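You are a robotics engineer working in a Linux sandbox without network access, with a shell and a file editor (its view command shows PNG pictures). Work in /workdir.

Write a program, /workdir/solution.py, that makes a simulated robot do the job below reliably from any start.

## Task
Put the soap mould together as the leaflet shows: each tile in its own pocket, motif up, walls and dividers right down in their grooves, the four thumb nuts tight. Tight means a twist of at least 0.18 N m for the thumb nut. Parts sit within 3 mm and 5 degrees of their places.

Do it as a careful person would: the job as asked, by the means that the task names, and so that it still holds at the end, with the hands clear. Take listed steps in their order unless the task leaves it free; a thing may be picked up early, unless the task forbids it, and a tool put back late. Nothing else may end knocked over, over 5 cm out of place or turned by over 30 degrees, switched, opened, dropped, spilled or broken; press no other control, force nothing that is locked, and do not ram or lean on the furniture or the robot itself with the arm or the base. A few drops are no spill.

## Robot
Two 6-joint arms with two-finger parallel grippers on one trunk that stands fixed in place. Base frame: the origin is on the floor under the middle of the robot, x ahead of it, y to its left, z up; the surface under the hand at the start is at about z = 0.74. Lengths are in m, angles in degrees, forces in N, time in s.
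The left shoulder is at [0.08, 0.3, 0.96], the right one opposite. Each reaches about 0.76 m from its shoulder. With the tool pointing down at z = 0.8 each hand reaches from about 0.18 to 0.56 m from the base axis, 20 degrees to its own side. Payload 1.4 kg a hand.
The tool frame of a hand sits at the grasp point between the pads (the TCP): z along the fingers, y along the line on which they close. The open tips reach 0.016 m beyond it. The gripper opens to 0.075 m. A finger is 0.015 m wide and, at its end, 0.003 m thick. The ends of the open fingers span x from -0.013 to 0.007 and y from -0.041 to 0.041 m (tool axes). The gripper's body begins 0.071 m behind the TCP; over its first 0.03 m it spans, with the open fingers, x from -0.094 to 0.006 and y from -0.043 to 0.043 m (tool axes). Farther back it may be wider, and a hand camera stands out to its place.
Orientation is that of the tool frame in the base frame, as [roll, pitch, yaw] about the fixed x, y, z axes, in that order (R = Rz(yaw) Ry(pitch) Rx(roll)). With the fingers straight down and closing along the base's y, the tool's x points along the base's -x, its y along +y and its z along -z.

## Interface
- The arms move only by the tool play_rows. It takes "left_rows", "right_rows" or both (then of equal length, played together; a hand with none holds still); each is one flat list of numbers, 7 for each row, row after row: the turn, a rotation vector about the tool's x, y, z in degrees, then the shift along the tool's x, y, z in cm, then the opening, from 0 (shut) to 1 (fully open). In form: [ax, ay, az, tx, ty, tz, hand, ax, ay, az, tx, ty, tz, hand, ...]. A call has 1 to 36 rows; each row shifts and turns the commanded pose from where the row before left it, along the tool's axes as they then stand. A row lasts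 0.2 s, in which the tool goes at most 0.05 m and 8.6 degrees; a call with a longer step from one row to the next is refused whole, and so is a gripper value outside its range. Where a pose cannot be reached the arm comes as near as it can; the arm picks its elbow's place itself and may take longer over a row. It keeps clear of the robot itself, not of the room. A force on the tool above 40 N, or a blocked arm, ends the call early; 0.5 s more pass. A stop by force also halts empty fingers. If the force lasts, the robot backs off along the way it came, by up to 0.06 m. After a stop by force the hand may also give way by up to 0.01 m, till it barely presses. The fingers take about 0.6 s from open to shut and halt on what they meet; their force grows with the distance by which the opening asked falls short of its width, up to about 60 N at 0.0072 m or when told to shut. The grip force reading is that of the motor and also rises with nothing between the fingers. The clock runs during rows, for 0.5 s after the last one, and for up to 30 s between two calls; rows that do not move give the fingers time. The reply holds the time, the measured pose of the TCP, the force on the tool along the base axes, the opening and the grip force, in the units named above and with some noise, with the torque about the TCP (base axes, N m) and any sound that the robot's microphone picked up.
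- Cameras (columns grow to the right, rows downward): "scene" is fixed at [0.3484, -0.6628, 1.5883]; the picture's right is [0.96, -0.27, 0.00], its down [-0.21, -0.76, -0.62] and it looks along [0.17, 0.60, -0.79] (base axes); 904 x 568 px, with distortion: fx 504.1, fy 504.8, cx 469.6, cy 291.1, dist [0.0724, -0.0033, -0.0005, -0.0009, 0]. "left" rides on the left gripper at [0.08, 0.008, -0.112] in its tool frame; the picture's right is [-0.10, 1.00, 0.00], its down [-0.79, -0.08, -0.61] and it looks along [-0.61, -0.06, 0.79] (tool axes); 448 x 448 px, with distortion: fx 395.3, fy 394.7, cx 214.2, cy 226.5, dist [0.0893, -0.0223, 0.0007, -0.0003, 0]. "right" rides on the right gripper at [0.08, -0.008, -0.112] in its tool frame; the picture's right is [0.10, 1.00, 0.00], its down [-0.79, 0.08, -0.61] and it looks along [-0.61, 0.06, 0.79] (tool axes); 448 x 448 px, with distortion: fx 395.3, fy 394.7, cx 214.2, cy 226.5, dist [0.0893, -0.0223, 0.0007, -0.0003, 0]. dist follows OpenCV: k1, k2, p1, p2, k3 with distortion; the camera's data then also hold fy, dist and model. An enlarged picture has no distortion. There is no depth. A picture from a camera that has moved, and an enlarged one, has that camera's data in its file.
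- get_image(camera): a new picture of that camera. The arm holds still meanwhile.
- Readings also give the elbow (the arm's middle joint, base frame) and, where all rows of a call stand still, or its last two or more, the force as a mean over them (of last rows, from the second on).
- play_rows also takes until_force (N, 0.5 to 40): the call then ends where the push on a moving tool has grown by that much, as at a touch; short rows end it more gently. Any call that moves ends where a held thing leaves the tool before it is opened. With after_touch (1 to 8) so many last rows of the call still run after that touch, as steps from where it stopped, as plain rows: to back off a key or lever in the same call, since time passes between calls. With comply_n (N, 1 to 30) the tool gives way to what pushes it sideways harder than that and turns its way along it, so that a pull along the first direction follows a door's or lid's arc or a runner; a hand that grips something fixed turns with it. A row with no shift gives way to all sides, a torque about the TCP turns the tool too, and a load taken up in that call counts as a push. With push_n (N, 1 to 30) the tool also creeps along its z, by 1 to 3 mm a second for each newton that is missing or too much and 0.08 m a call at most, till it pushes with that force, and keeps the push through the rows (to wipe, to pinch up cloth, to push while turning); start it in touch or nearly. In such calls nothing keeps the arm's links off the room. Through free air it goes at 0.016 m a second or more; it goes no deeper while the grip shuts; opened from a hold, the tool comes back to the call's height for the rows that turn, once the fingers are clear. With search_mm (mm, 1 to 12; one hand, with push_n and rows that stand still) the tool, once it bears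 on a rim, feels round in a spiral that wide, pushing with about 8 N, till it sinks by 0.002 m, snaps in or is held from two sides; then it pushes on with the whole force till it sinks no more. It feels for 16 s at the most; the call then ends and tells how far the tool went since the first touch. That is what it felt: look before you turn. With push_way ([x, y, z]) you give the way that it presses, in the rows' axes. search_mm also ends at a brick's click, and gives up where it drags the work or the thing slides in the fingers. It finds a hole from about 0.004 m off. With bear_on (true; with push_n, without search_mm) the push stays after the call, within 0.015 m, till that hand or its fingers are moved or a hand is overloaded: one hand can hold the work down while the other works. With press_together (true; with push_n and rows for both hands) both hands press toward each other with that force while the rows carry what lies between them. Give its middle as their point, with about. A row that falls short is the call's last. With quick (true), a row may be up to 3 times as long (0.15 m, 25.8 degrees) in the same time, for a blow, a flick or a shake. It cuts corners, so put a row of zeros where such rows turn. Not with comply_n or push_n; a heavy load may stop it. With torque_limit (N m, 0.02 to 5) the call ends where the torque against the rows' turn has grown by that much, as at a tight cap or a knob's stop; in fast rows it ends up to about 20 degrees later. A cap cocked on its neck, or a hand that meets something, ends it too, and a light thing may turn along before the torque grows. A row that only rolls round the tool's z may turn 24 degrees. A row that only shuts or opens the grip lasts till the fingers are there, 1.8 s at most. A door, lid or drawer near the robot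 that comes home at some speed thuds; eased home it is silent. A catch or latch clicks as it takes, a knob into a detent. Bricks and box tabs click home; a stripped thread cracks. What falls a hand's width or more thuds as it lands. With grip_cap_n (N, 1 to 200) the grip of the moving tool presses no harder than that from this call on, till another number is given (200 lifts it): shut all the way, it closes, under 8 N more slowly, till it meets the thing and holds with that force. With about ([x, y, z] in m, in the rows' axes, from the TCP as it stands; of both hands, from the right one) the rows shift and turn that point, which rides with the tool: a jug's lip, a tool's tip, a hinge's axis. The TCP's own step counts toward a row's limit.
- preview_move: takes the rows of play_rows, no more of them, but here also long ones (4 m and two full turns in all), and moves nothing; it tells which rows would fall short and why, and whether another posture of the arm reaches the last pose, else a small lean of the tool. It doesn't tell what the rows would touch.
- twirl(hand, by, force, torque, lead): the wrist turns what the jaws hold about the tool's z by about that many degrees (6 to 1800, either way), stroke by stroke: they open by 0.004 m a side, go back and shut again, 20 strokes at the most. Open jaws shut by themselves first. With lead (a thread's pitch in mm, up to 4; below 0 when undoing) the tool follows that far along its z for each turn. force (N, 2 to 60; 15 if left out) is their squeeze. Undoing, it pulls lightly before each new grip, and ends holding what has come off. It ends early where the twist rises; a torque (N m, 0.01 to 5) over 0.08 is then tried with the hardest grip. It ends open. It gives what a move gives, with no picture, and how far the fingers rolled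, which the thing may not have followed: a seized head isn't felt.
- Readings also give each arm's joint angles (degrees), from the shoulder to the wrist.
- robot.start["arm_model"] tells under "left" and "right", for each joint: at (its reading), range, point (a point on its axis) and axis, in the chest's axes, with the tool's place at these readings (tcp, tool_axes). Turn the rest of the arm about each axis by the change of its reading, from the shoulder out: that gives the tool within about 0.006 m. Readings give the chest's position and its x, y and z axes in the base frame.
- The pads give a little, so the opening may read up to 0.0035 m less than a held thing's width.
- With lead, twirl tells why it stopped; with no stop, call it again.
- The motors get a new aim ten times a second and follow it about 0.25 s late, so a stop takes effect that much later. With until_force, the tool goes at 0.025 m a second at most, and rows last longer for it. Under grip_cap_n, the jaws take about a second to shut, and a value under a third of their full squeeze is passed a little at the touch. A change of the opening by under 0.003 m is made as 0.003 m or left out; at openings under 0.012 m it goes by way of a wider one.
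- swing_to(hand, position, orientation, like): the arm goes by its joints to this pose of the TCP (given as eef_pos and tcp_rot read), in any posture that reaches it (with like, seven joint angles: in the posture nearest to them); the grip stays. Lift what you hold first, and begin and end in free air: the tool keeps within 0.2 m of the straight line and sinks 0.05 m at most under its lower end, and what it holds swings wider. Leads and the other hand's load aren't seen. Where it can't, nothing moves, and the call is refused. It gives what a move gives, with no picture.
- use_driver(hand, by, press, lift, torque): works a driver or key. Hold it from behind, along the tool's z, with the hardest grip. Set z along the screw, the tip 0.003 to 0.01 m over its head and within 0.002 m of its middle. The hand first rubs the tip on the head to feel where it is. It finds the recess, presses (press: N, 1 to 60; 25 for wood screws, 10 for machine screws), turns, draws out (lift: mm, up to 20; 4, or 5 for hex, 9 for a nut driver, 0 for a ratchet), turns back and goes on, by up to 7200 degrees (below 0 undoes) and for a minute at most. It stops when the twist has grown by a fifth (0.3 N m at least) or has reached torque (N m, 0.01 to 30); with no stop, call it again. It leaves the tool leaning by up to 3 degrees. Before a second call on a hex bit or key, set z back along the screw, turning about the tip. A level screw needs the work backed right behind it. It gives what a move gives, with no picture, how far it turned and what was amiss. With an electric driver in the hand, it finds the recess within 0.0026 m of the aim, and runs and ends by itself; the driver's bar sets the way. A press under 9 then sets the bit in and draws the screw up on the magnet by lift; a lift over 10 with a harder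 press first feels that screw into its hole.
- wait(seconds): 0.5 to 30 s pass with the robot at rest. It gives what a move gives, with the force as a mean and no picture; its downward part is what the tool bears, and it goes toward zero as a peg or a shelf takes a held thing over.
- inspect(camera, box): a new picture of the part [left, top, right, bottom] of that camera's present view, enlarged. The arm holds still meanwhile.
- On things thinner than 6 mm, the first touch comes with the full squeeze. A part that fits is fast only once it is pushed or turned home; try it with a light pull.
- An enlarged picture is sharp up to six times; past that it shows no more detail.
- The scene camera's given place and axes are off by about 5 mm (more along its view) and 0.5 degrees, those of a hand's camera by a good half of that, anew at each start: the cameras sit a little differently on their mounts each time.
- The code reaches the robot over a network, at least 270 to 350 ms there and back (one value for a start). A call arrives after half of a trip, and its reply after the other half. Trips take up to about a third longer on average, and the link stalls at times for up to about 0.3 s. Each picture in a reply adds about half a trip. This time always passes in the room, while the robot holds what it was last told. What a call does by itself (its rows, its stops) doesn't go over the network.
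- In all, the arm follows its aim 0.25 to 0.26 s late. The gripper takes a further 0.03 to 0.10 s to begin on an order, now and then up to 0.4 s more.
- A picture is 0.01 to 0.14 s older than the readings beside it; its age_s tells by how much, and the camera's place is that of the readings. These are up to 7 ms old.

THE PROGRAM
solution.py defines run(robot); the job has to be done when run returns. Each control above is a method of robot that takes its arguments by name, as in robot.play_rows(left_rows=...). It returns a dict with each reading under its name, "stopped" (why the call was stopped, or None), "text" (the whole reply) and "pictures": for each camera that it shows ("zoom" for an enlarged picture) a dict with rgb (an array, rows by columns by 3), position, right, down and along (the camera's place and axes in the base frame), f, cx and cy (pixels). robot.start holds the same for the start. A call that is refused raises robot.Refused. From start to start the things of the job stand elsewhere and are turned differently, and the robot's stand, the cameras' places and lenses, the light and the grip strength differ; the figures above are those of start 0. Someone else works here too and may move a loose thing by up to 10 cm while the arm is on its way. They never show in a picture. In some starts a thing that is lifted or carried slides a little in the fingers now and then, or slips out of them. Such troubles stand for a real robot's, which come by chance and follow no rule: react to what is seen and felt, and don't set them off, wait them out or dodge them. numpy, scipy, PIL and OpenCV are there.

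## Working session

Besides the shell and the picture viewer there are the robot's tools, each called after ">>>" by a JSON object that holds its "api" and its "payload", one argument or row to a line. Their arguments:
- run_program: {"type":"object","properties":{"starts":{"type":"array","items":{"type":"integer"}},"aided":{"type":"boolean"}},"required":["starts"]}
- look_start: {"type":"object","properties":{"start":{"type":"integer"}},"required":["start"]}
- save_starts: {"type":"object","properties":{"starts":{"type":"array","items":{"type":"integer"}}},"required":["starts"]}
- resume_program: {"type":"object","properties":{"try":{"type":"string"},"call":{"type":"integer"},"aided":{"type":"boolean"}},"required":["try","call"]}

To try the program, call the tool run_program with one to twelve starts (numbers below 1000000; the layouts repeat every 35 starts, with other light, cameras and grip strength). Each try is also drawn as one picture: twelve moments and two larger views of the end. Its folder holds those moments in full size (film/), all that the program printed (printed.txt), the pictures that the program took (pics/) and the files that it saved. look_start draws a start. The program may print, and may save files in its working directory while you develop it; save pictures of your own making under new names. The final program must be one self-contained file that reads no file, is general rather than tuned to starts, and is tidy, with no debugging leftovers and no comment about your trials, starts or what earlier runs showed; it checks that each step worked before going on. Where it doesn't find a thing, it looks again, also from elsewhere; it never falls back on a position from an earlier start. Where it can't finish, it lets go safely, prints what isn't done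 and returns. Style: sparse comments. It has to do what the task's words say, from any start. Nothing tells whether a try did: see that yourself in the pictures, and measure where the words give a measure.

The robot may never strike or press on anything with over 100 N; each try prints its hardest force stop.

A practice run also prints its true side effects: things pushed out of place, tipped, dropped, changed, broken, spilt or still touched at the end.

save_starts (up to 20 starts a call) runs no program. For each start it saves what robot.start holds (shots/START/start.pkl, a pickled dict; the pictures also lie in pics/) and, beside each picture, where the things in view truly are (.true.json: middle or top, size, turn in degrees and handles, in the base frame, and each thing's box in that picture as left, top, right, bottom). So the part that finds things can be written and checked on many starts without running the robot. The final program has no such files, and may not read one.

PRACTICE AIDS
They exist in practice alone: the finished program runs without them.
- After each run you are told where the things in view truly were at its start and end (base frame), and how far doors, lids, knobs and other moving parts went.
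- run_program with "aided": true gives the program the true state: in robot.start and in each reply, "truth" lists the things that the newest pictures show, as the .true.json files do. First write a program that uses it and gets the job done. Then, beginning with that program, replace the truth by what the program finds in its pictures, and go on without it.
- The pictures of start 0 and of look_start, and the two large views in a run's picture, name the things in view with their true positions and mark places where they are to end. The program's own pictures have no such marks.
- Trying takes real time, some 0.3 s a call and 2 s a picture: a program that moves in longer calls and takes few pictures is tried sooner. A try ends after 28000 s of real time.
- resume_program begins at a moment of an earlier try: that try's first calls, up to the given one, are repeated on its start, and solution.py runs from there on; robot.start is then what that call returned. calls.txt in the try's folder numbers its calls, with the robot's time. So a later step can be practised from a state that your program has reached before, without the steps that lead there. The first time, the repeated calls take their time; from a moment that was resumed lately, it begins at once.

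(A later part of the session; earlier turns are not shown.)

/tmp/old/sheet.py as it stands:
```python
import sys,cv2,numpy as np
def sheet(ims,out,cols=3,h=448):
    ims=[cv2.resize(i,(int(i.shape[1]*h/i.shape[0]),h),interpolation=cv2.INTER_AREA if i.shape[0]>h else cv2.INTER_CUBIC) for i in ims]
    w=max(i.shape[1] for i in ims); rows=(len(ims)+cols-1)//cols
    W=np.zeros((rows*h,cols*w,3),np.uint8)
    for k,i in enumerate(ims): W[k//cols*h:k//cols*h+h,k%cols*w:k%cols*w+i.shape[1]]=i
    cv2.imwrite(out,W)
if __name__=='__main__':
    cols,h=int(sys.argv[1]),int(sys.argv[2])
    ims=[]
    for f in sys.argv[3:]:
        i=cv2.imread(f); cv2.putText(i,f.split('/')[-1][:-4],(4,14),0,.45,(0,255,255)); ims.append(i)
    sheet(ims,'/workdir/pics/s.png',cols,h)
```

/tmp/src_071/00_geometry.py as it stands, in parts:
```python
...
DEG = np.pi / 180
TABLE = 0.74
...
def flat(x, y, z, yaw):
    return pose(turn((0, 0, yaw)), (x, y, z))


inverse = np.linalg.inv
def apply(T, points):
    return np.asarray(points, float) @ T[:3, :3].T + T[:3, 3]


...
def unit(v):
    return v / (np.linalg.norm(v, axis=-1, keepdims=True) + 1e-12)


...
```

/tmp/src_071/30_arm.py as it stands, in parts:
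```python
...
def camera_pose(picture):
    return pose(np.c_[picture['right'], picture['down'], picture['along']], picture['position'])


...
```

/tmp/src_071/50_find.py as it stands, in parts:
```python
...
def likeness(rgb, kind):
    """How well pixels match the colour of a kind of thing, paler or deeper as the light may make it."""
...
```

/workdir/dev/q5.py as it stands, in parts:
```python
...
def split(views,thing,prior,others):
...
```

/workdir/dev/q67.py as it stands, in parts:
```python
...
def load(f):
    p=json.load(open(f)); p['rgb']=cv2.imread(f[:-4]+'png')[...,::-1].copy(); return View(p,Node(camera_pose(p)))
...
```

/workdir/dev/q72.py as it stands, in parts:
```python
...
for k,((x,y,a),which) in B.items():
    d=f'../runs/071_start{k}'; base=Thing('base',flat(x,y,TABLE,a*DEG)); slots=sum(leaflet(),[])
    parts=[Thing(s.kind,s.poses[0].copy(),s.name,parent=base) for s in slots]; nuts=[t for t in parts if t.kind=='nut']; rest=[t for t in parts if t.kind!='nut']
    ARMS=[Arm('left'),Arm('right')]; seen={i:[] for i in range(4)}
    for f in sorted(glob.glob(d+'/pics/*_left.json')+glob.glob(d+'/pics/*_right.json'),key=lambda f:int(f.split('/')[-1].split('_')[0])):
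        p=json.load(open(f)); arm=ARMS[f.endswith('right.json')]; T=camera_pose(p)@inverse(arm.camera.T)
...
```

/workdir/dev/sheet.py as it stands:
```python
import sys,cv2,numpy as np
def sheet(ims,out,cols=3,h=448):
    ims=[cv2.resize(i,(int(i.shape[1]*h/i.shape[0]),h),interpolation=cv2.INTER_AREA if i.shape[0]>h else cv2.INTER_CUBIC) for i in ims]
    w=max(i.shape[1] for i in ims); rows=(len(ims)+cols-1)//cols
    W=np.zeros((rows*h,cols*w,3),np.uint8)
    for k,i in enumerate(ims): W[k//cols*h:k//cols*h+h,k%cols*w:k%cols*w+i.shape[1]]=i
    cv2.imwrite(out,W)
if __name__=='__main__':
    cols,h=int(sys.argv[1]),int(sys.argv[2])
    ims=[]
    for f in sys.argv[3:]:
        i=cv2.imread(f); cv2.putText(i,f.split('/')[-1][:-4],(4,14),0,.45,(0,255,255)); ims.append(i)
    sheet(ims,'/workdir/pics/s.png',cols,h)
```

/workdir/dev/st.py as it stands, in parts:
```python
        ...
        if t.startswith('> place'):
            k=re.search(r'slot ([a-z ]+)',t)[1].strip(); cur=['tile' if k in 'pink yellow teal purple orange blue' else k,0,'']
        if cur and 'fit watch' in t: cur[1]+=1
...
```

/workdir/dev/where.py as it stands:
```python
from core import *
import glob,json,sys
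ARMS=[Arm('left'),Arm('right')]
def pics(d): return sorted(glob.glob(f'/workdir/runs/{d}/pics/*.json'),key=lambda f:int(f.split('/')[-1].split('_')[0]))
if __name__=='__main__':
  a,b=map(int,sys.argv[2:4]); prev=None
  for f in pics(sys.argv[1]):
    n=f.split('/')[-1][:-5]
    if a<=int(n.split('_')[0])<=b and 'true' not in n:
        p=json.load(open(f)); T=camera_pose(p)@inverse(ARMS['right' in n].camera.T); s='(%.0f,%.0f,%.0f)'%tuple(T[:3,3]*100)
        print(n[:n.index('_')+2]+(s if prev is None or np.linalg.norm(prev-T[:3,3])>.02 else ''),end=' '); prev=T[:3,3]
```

View /workdir/pics/nuts071c.png

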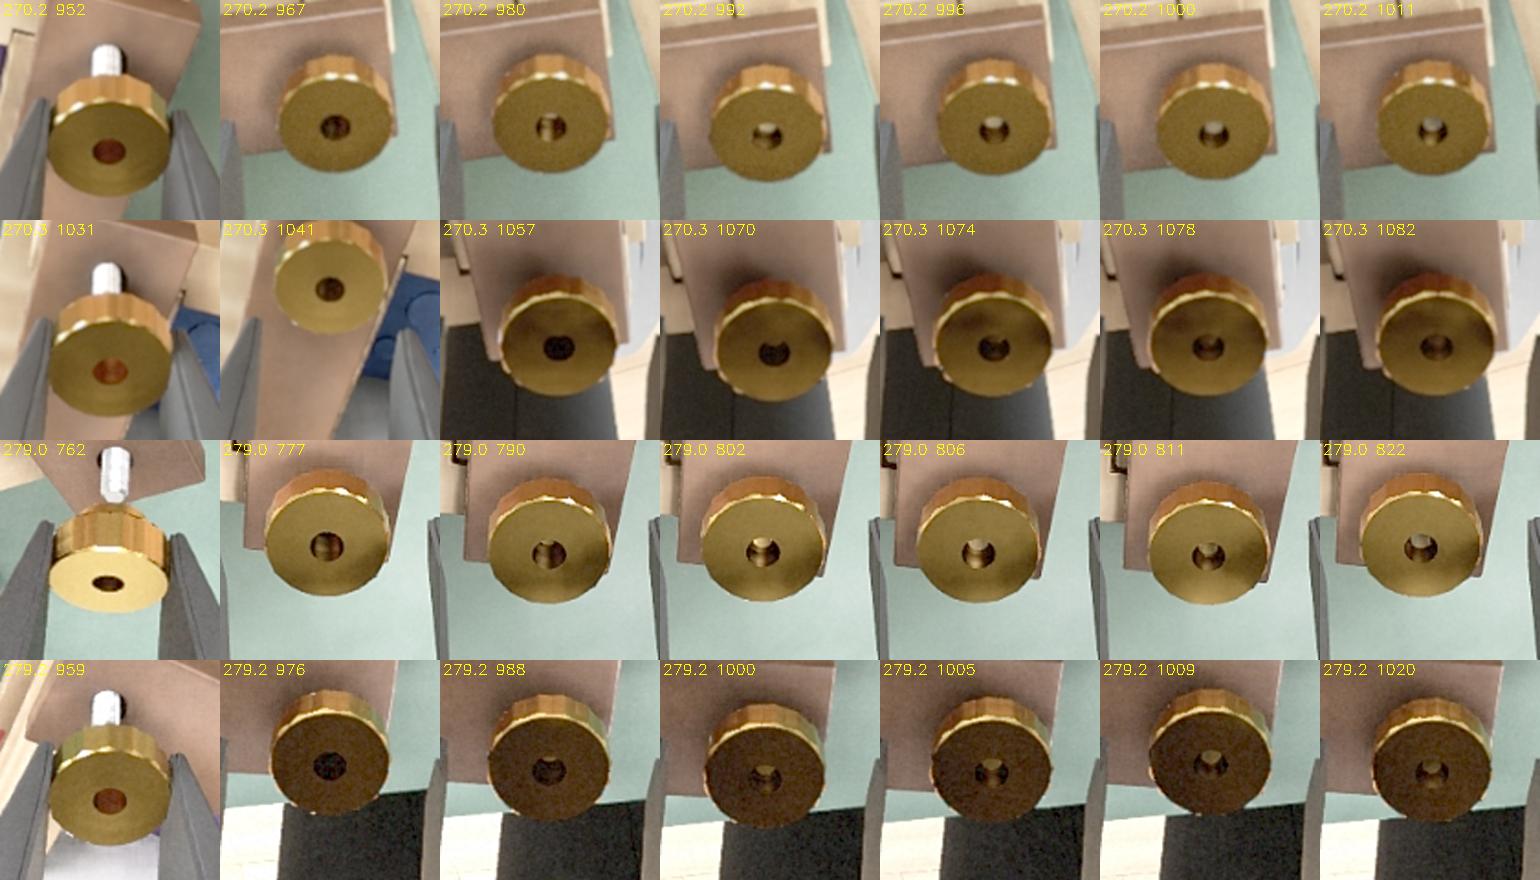

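View /workdir/runs/071_start272/film.png

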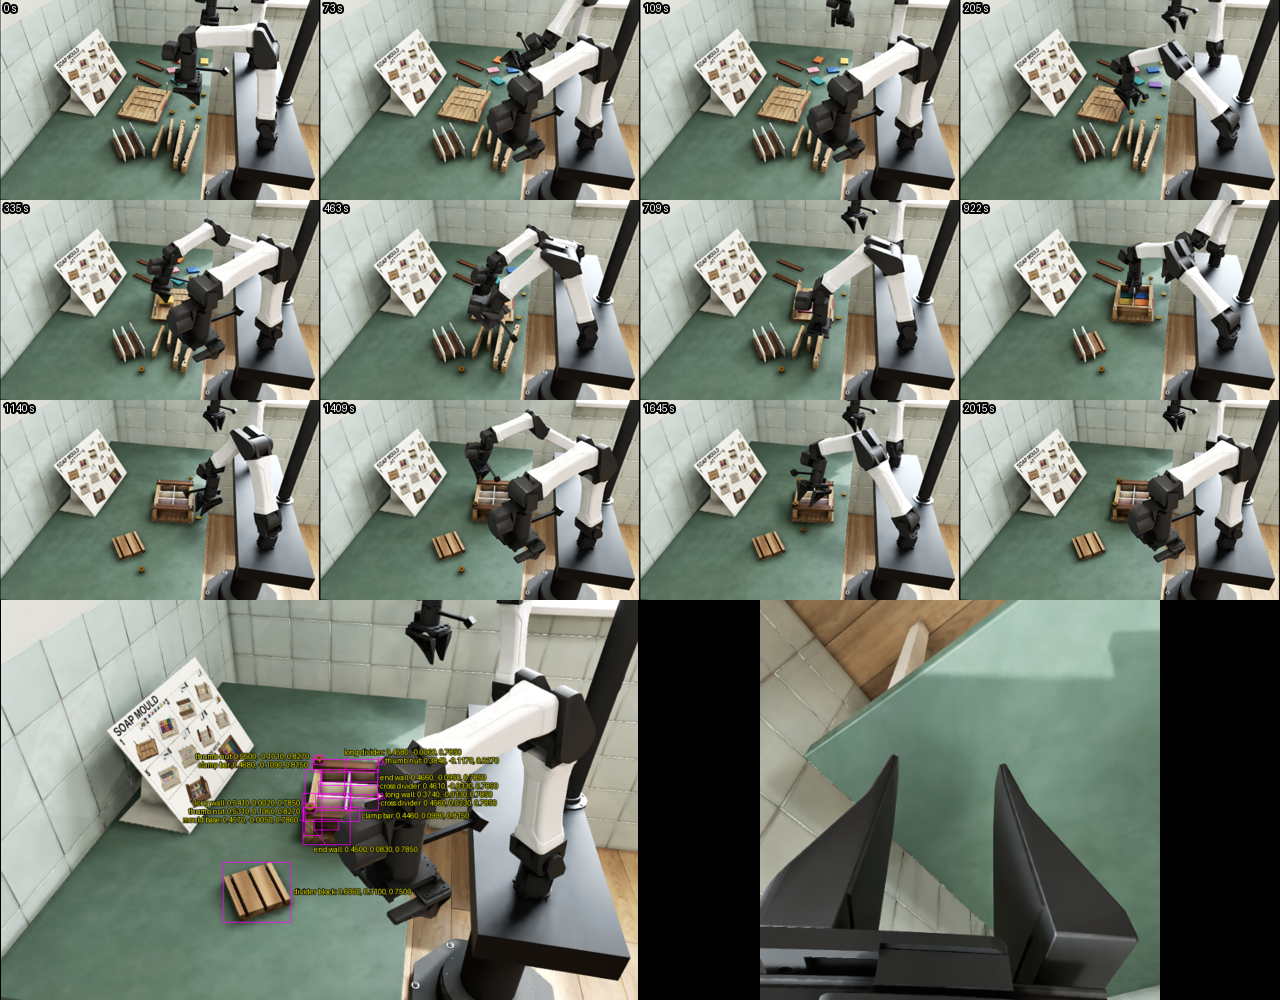

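```bash
cd /workdir/dev; cat > q73.py <<'E'
from core import *
import glob,json
B={270:(.411,-.046,-102),271:(.452,.018,-90),272:(.457,-.005,-85),273:(.444,.01,100),274:(.449,-.028,-85),275:(.411,.028,-92),276:(.43,-.039,0),277:(.445,.022,96),278:(.441,.017,-87),279:(.424,.066,-11)}
cv2.imwrite('../pics/ends071.png',np.hstack([cv2.resize(cv2.imread(f'../runs/071_start{k}/film.png')[660:960,60:600],None,fx=1.7,fy=1.7,interpolation=cv2.INTER_CUBIC) for k in (270,279)]))
out=[]
for k,(x,y,a) in B.items():
    d=f'../runs/071_start{k}'; T=flat(x,y,TABLE,a*DEG); best=(-1,)
    quad=apply(T,np.array([[-.1,.09,.025],[.1,.09,.025],[.1,-.09,.025],[-.1,-.09,.025]]))
    for f in glob.glob(d+'/pics/*_left.json')+glob.glob(d+'/pics/*_right.json'):
        n=int(f.split('/')[-1].split('_')[0])
        if not 150<n<700: continue
        p=json.load(open(f)); C=camera_pose(p); q=apply(inverse(C),quad)
        if q[:,2].min()<.06 or np.linalg.norm(q.mean(0))>.33: continue
        uv=q[:,:2]/q[:,2:]*p['f']+(p['cx'],p['cy'])
        if uv.min()<-40 or uv.max()>490: continue
        im=cv2.warpPerspective(cv2.imread(f[:-4]+'png'),cv2.getPerspectiveTransform(np.float32(uv),np.float32([[0,0],[360,0],[360,324],[0,324]])),(360,324),flags=cv2.INTER_CUBIC)
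        s=[(likeness(im[v-45:v+45,u-35:u+35,::-1].copy(),name)>.2).mean() for name,(v,u) in zip('pink yellow teal purple orange blue'.split(),itertools.product((93,231),(77,180,283)))]
        s=min(s)+np.mean(s)+.3*unit(C[:3,3]-T[:3,3])[2]
        if s>best[0]: best=(s,n,im)
    im=np.uint8(255*(best[2]/255)**.75); cv2.putText(im,f'{k} #{best[1]}',(2,14),0,.5,(0,255,255),1); out.append(im)
cv2.imwrite('../pics/tiles071.png',np.vstack([np.hstack(out[:5]),np.hstack(out[5:])]))
E
timeout 500 python q73.py
```

```text
Traceback (most recent call last):
  File "/workdir/dev/q73.py", line 20, in <module>
    im=np.uint8(255*(best[2]/255)**.75); cv2.putText(im,f'{k} #{best[1]}',(2,14),0,.5,(0,255,255),1); out.append(im)
                     ~~~~^^^
IndexError: tuple index out of range
```

View /workdir/pics/ends071.png

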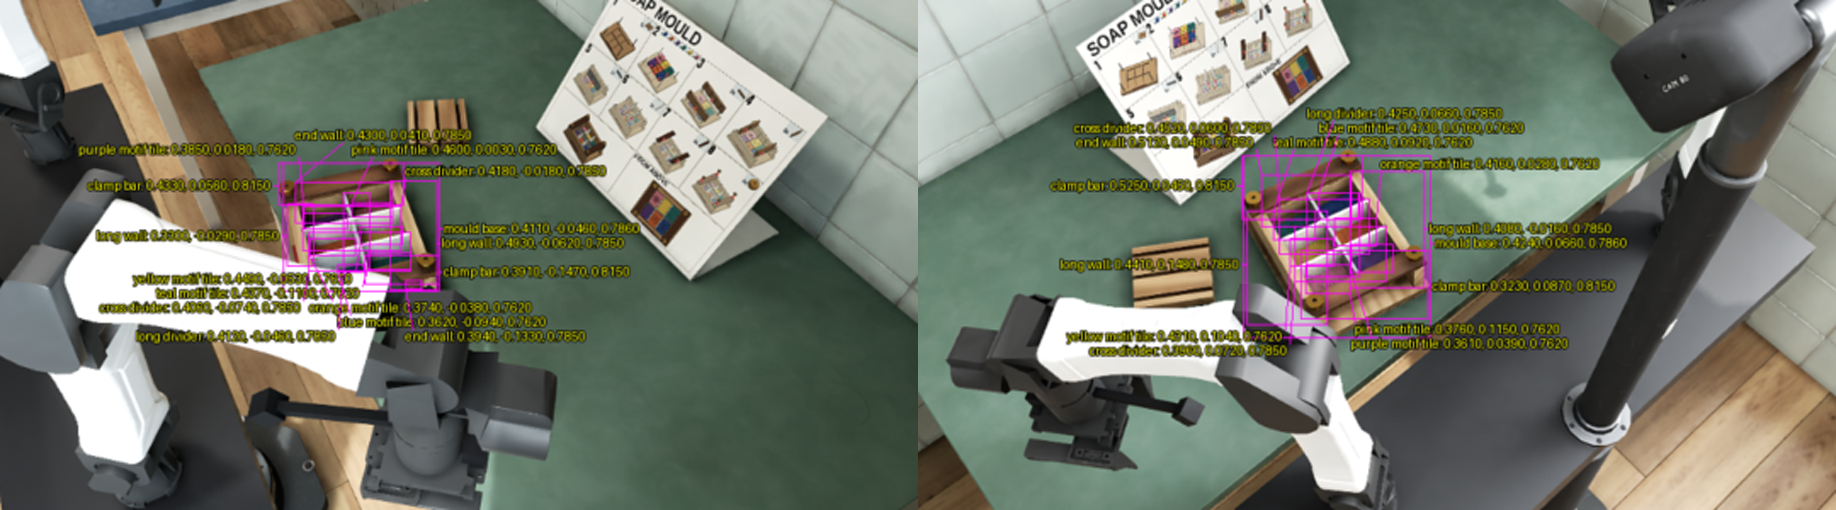

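View /workdir/pics/tiles071.png

```text
The path /workdir/pics/tiles071.png does not exist. Please provide a valid path.
```

```bash
cd /workdir/dev; sed -i 's/if uv.min()<-40 or uv.max()>490: continue/if uv.min()<-400 or uv.max()>850: continue/; s/>\.33: continue/>.4: continue/' q73.py; timeout 500 python q73.py
```

```text
Traceback (most recent call last):
  File "/workdir/dev/q73.py", line 17, in <module>
    s=[(likeness(im[v-45:v+45,u-35:u+35,::-1].copy(),name)>.2).mean() for name,(v,u) in zip('pink yellow teal purple orange blue'.split(),itertools.product((93,231),(77,180,283)))]
        ~~~~~~~~^^^^^^^^^^^^^^^^^^^^^^^^^^^^^^^^^^^^^^^^^^
  File "/workdir/src/50_find.py", line 17, in likeness
    for wanted in np.array(COLOURS[kind], np.float32):
                           ~~~~~~~^^^^^^
KeyError: 'pink'
```

View /workdir/pics/tiles071.png

```text
The path /workdir/pics/tiles071.png does not exist. Please provide a valid path.
```

```bash
cd /workdir/dev; python - <<'E'
s=open('q73.py').read()
s=s.replace("(likeness(im[v-45:v+45,u-35:u+35,::-1].copy(),name)>.2).mean() for name,(v,u) in zip('pink yellow teal purple orange blue'.split(),","hue(im[v-45:v+45,u-35:u+35].copy(),name) for name,(v,u) in zip((168,26,90,135,12,110),")
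s=s.replace("out=[]\n","out=[]\ndef hue(im,h):\n    x=cv2.cvtColor(im,cv2.COLOR_BGR2HSV).astype(int); return ((abs((x[...,0]-h+90)%180-90)<12)&(x[...,1]>70)&(x[...,2]>35)).mean()\n")
open('q73.py','w').write(s)
E
timeout 500 python q73.py; ls -la ../pics/tiles071.png
```

```text
-rw-r--r-- 1 agent agent 1364491 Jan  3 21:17 ../pics/tiles071.png
```

View /workdir/pics/tiles071.png

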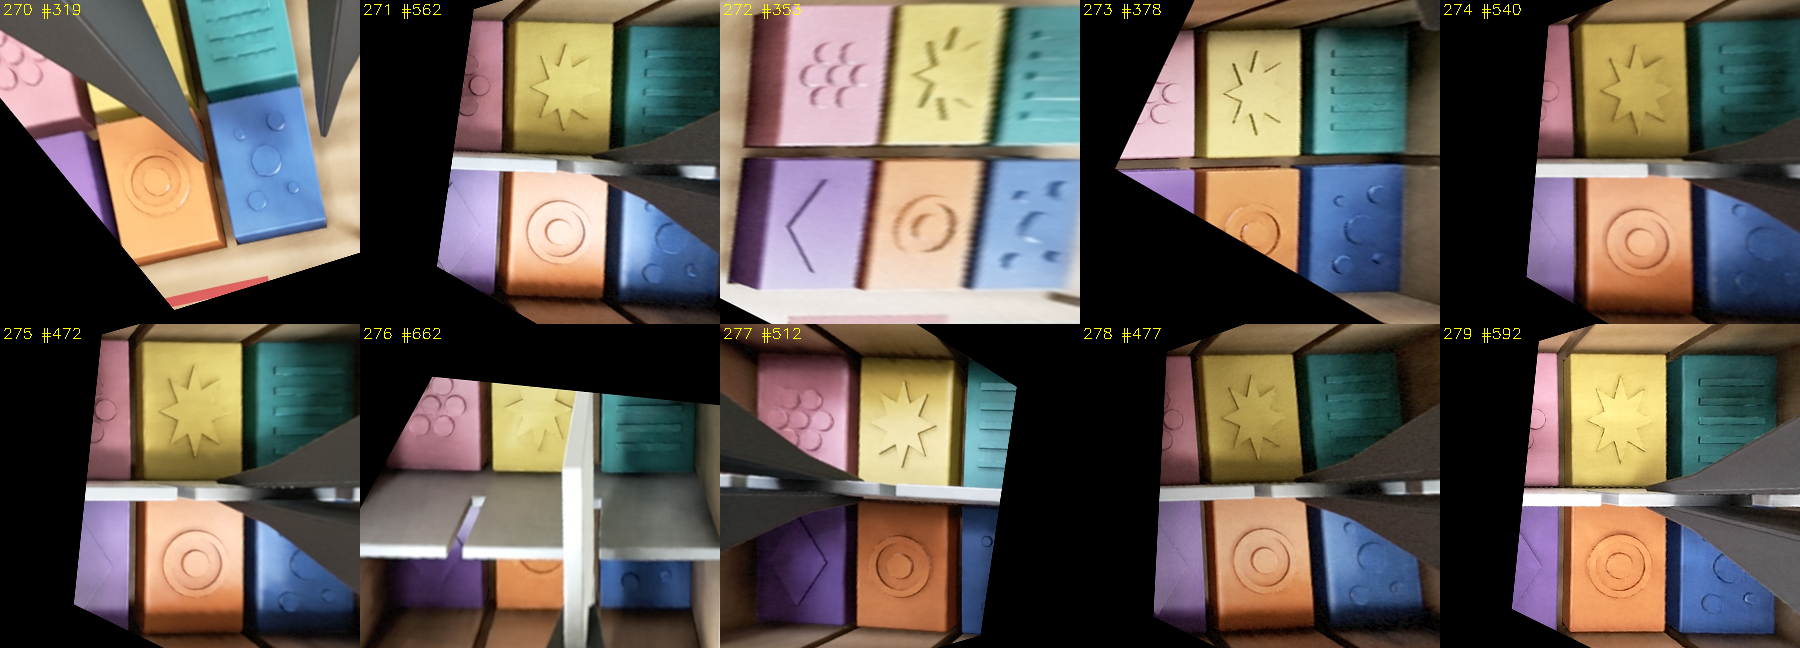

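```bash
cd /workdir; cmp solution.py /tmp/solution_071.py && cmp solution.py runs/071_start279/solution.py && echo "final = tested"; grep -nE "^(import|from) |open\(|pickle|truth|imwrite|DBG|/workdir|#" solution.py | head -30; grep -n "NUT_SEAT *=\|NUT_SEAT,.*=" solution.py | head -2; grep -n -B14 "is not where it should be" solution.py | cut -c1-170; grep -n -A32 "def work" solution.py | cut -c1-170; awk 'NF>4' runs/071_start276/calls.txt | head; echo; awk 'NF>4' runs/071_start279/calls.txt | head; cd dev; python where.py 071_start279 400 560 | cut -c1-2600
```

```text
final = tested
2:import functools
3:import itertools
4:import math
6:import cv2
7:import numpy as np
16:# ---------------------------------------------------------------- poses
130:# ---------------------------------------------------------------- the parts' shapes (given in mm)
320:# ---------------------------------------------------------------- fitting shapes to pictures
322:# Sections of a finger: height, back and front along the tool's x, and thickness, in mm.
591:# ---------------------------------------------------------------- the arms
875:# ---------------------------------------------------------------- planning
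1065:# ---------------------------------------------------------------- taking parts and giving them to their places
1067:# For each kind: the fingertips' height over its underside, their places along it, and how far the tool may lean across it.
1071:# How far a part travels straight down into its place.
1311:# ---------------------------------------------------------------- moving things about on the table (places are complex numbers)
1482:# ---------------------------------------------------------------- finding things anywhere on the table
1484:# Logarithms of red and of blue over green.
1960:# ---------------------------------------------------------------- what is known of the table, and how the hands look at it
2095:        # A shift that both arms seem to have is mostly the scene camera's error about the base.
2327:# ---------------------------------------------------------------- what the hands do
2656:# ---------------------------------------------------------------- the job
1272:NUT_SEAT, PITCH = (PLATE + 60) * MM, MM / (2 * np.pi)
2306-            support, points = fit.support(part)
2307-            part_seen = support >= (0.33 if part.kind == 'nut' else 0.48) or points < 15
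2308-            mould_seen = not mould or all(support >= 0.47 or points < 60 for support, points in (fit.support(*mould, view=v) for v in views))
2309-            if part_seen and mould_seen:
2310-                for arm in arms:
2311-                    arm.keep_fix()
2312-                if held and part.kind == 'tile':
2313-                    self.identify(part, views)
2314-                return views
2315-            fit.undo()
2316-            part.T = before
2317-        missing = part if mould_seen else self.base
2318-        if missing is self.base or not held:
2319-            self.lose(missing)
2320:        raise Trouble(f'the {missing.name} is not where it should be')
2936:    def work(self):
2937-        troubled, troubles = True, []
2938-        for _ in range(300):
2939-            try:
2940-                if troubled:
2941-                    self.recover()
2942-                    troubled = False
2943-                if not self.advance():
2944-                    break
2945-            except Exception as trouble:
2946-                print('Trouble:', trouble)
2947-                progress = [(slot.done, slot.part.T[2, 3]) for slot in self.slots if slot.part]
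2948-                troubled, troubles = True, [past for past in troubles if past[0] == progress] + [(progress, str(trouble))]
2949-                if len(troubles) > 20 or troubles.count(troubles[-1]) > (3 if 'nowhere' in str(trouble) else 7):
2950-                    break
2951-        self.finish(troubled)
2952-        left = [slot.name + ' is not ' + ('tight' if slot.part else 'in its place') for slot in self.slots if not slot.done]
2953-        print('Not done: ' + '; '.join(left) if left else 'The mould is put together.')
2954-
2955-
2956-def run(robot):
2957-    Job(robot).work()

400_l(42,30,81) 408_l(34,7,86) 409_r(29,-22,98) 411_l(33,8,86) 412_r(29,-22,98) 414_l(34,8,86) 415_r(29,-22,98) 417_l(34,8,85) 418_r(29,-22,98) 420_l(34,8,84) 421_r(29,-22,98) 423_l(34,7,85) 424_r(29,-22,98) 426_l(34,8,84) 427_r(29,-22,98) 430_l(34,8,85) 431_r(29,-22,98) 433_l(34,8,84) 434_r(29,-22,98) 436_l(34,8,85) 437_r(29,-22,98) 439_l(33,8,84) 440_r(29,-22,98) 442_l(34,8,85) 443_r(29,-22,98) 445_l(34,8,84) 446_r(29,-22,98) 448_l(34,8,85) 449_r(29,-22,98) 451_l(34,8,84) 452_r(29,-22,98) 454_l(33,8,85) 455_r(29,-22,98) 457_l(33,8,84) 458_r(29,-22,98) 461_l(33,8,83) 462_r(29,-22,98) 464_l(34,8,82) 465_r(29,-22,98) 470_l(34,8,86) 471_r(23,-2,91) 477_l(34,8,86) 478_r(24,-5,89) 483_l(43,34,80) 486_l(44,40,80) 493_l(44,41,83) 495_l 497_l 507_l(34,8,87) 508_r(24,-9,92) 510_l(34,8,87) 511_r(24,-9,92) 513_l(34,8,87) 514_r(24,-9,92) 516_l(34,8,85) 517_r(24,-9,92) 519_l(34,8,85) 520_r(24,-9,92) 522_l(34,8,81) 523_r(24,-9,92) 526_l(33,8,83) 527_r(24,-9,92) 530_l(35,28,82) 532_l 540_l(51,5,87) 541_r(34,6,91) 543_l(51,5,86) 544_r(34,6,91) 546_l(51,5,86) 547_r(34,6,91) 549_l(51,5,86) 550_r(34,6,91) 552_l(51,5,85) 553_r(34,6,91) 555_l(51,5,84) 556_r(34,6,91) 558_l(51,5,81) 559_r(34,6,91) 
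```

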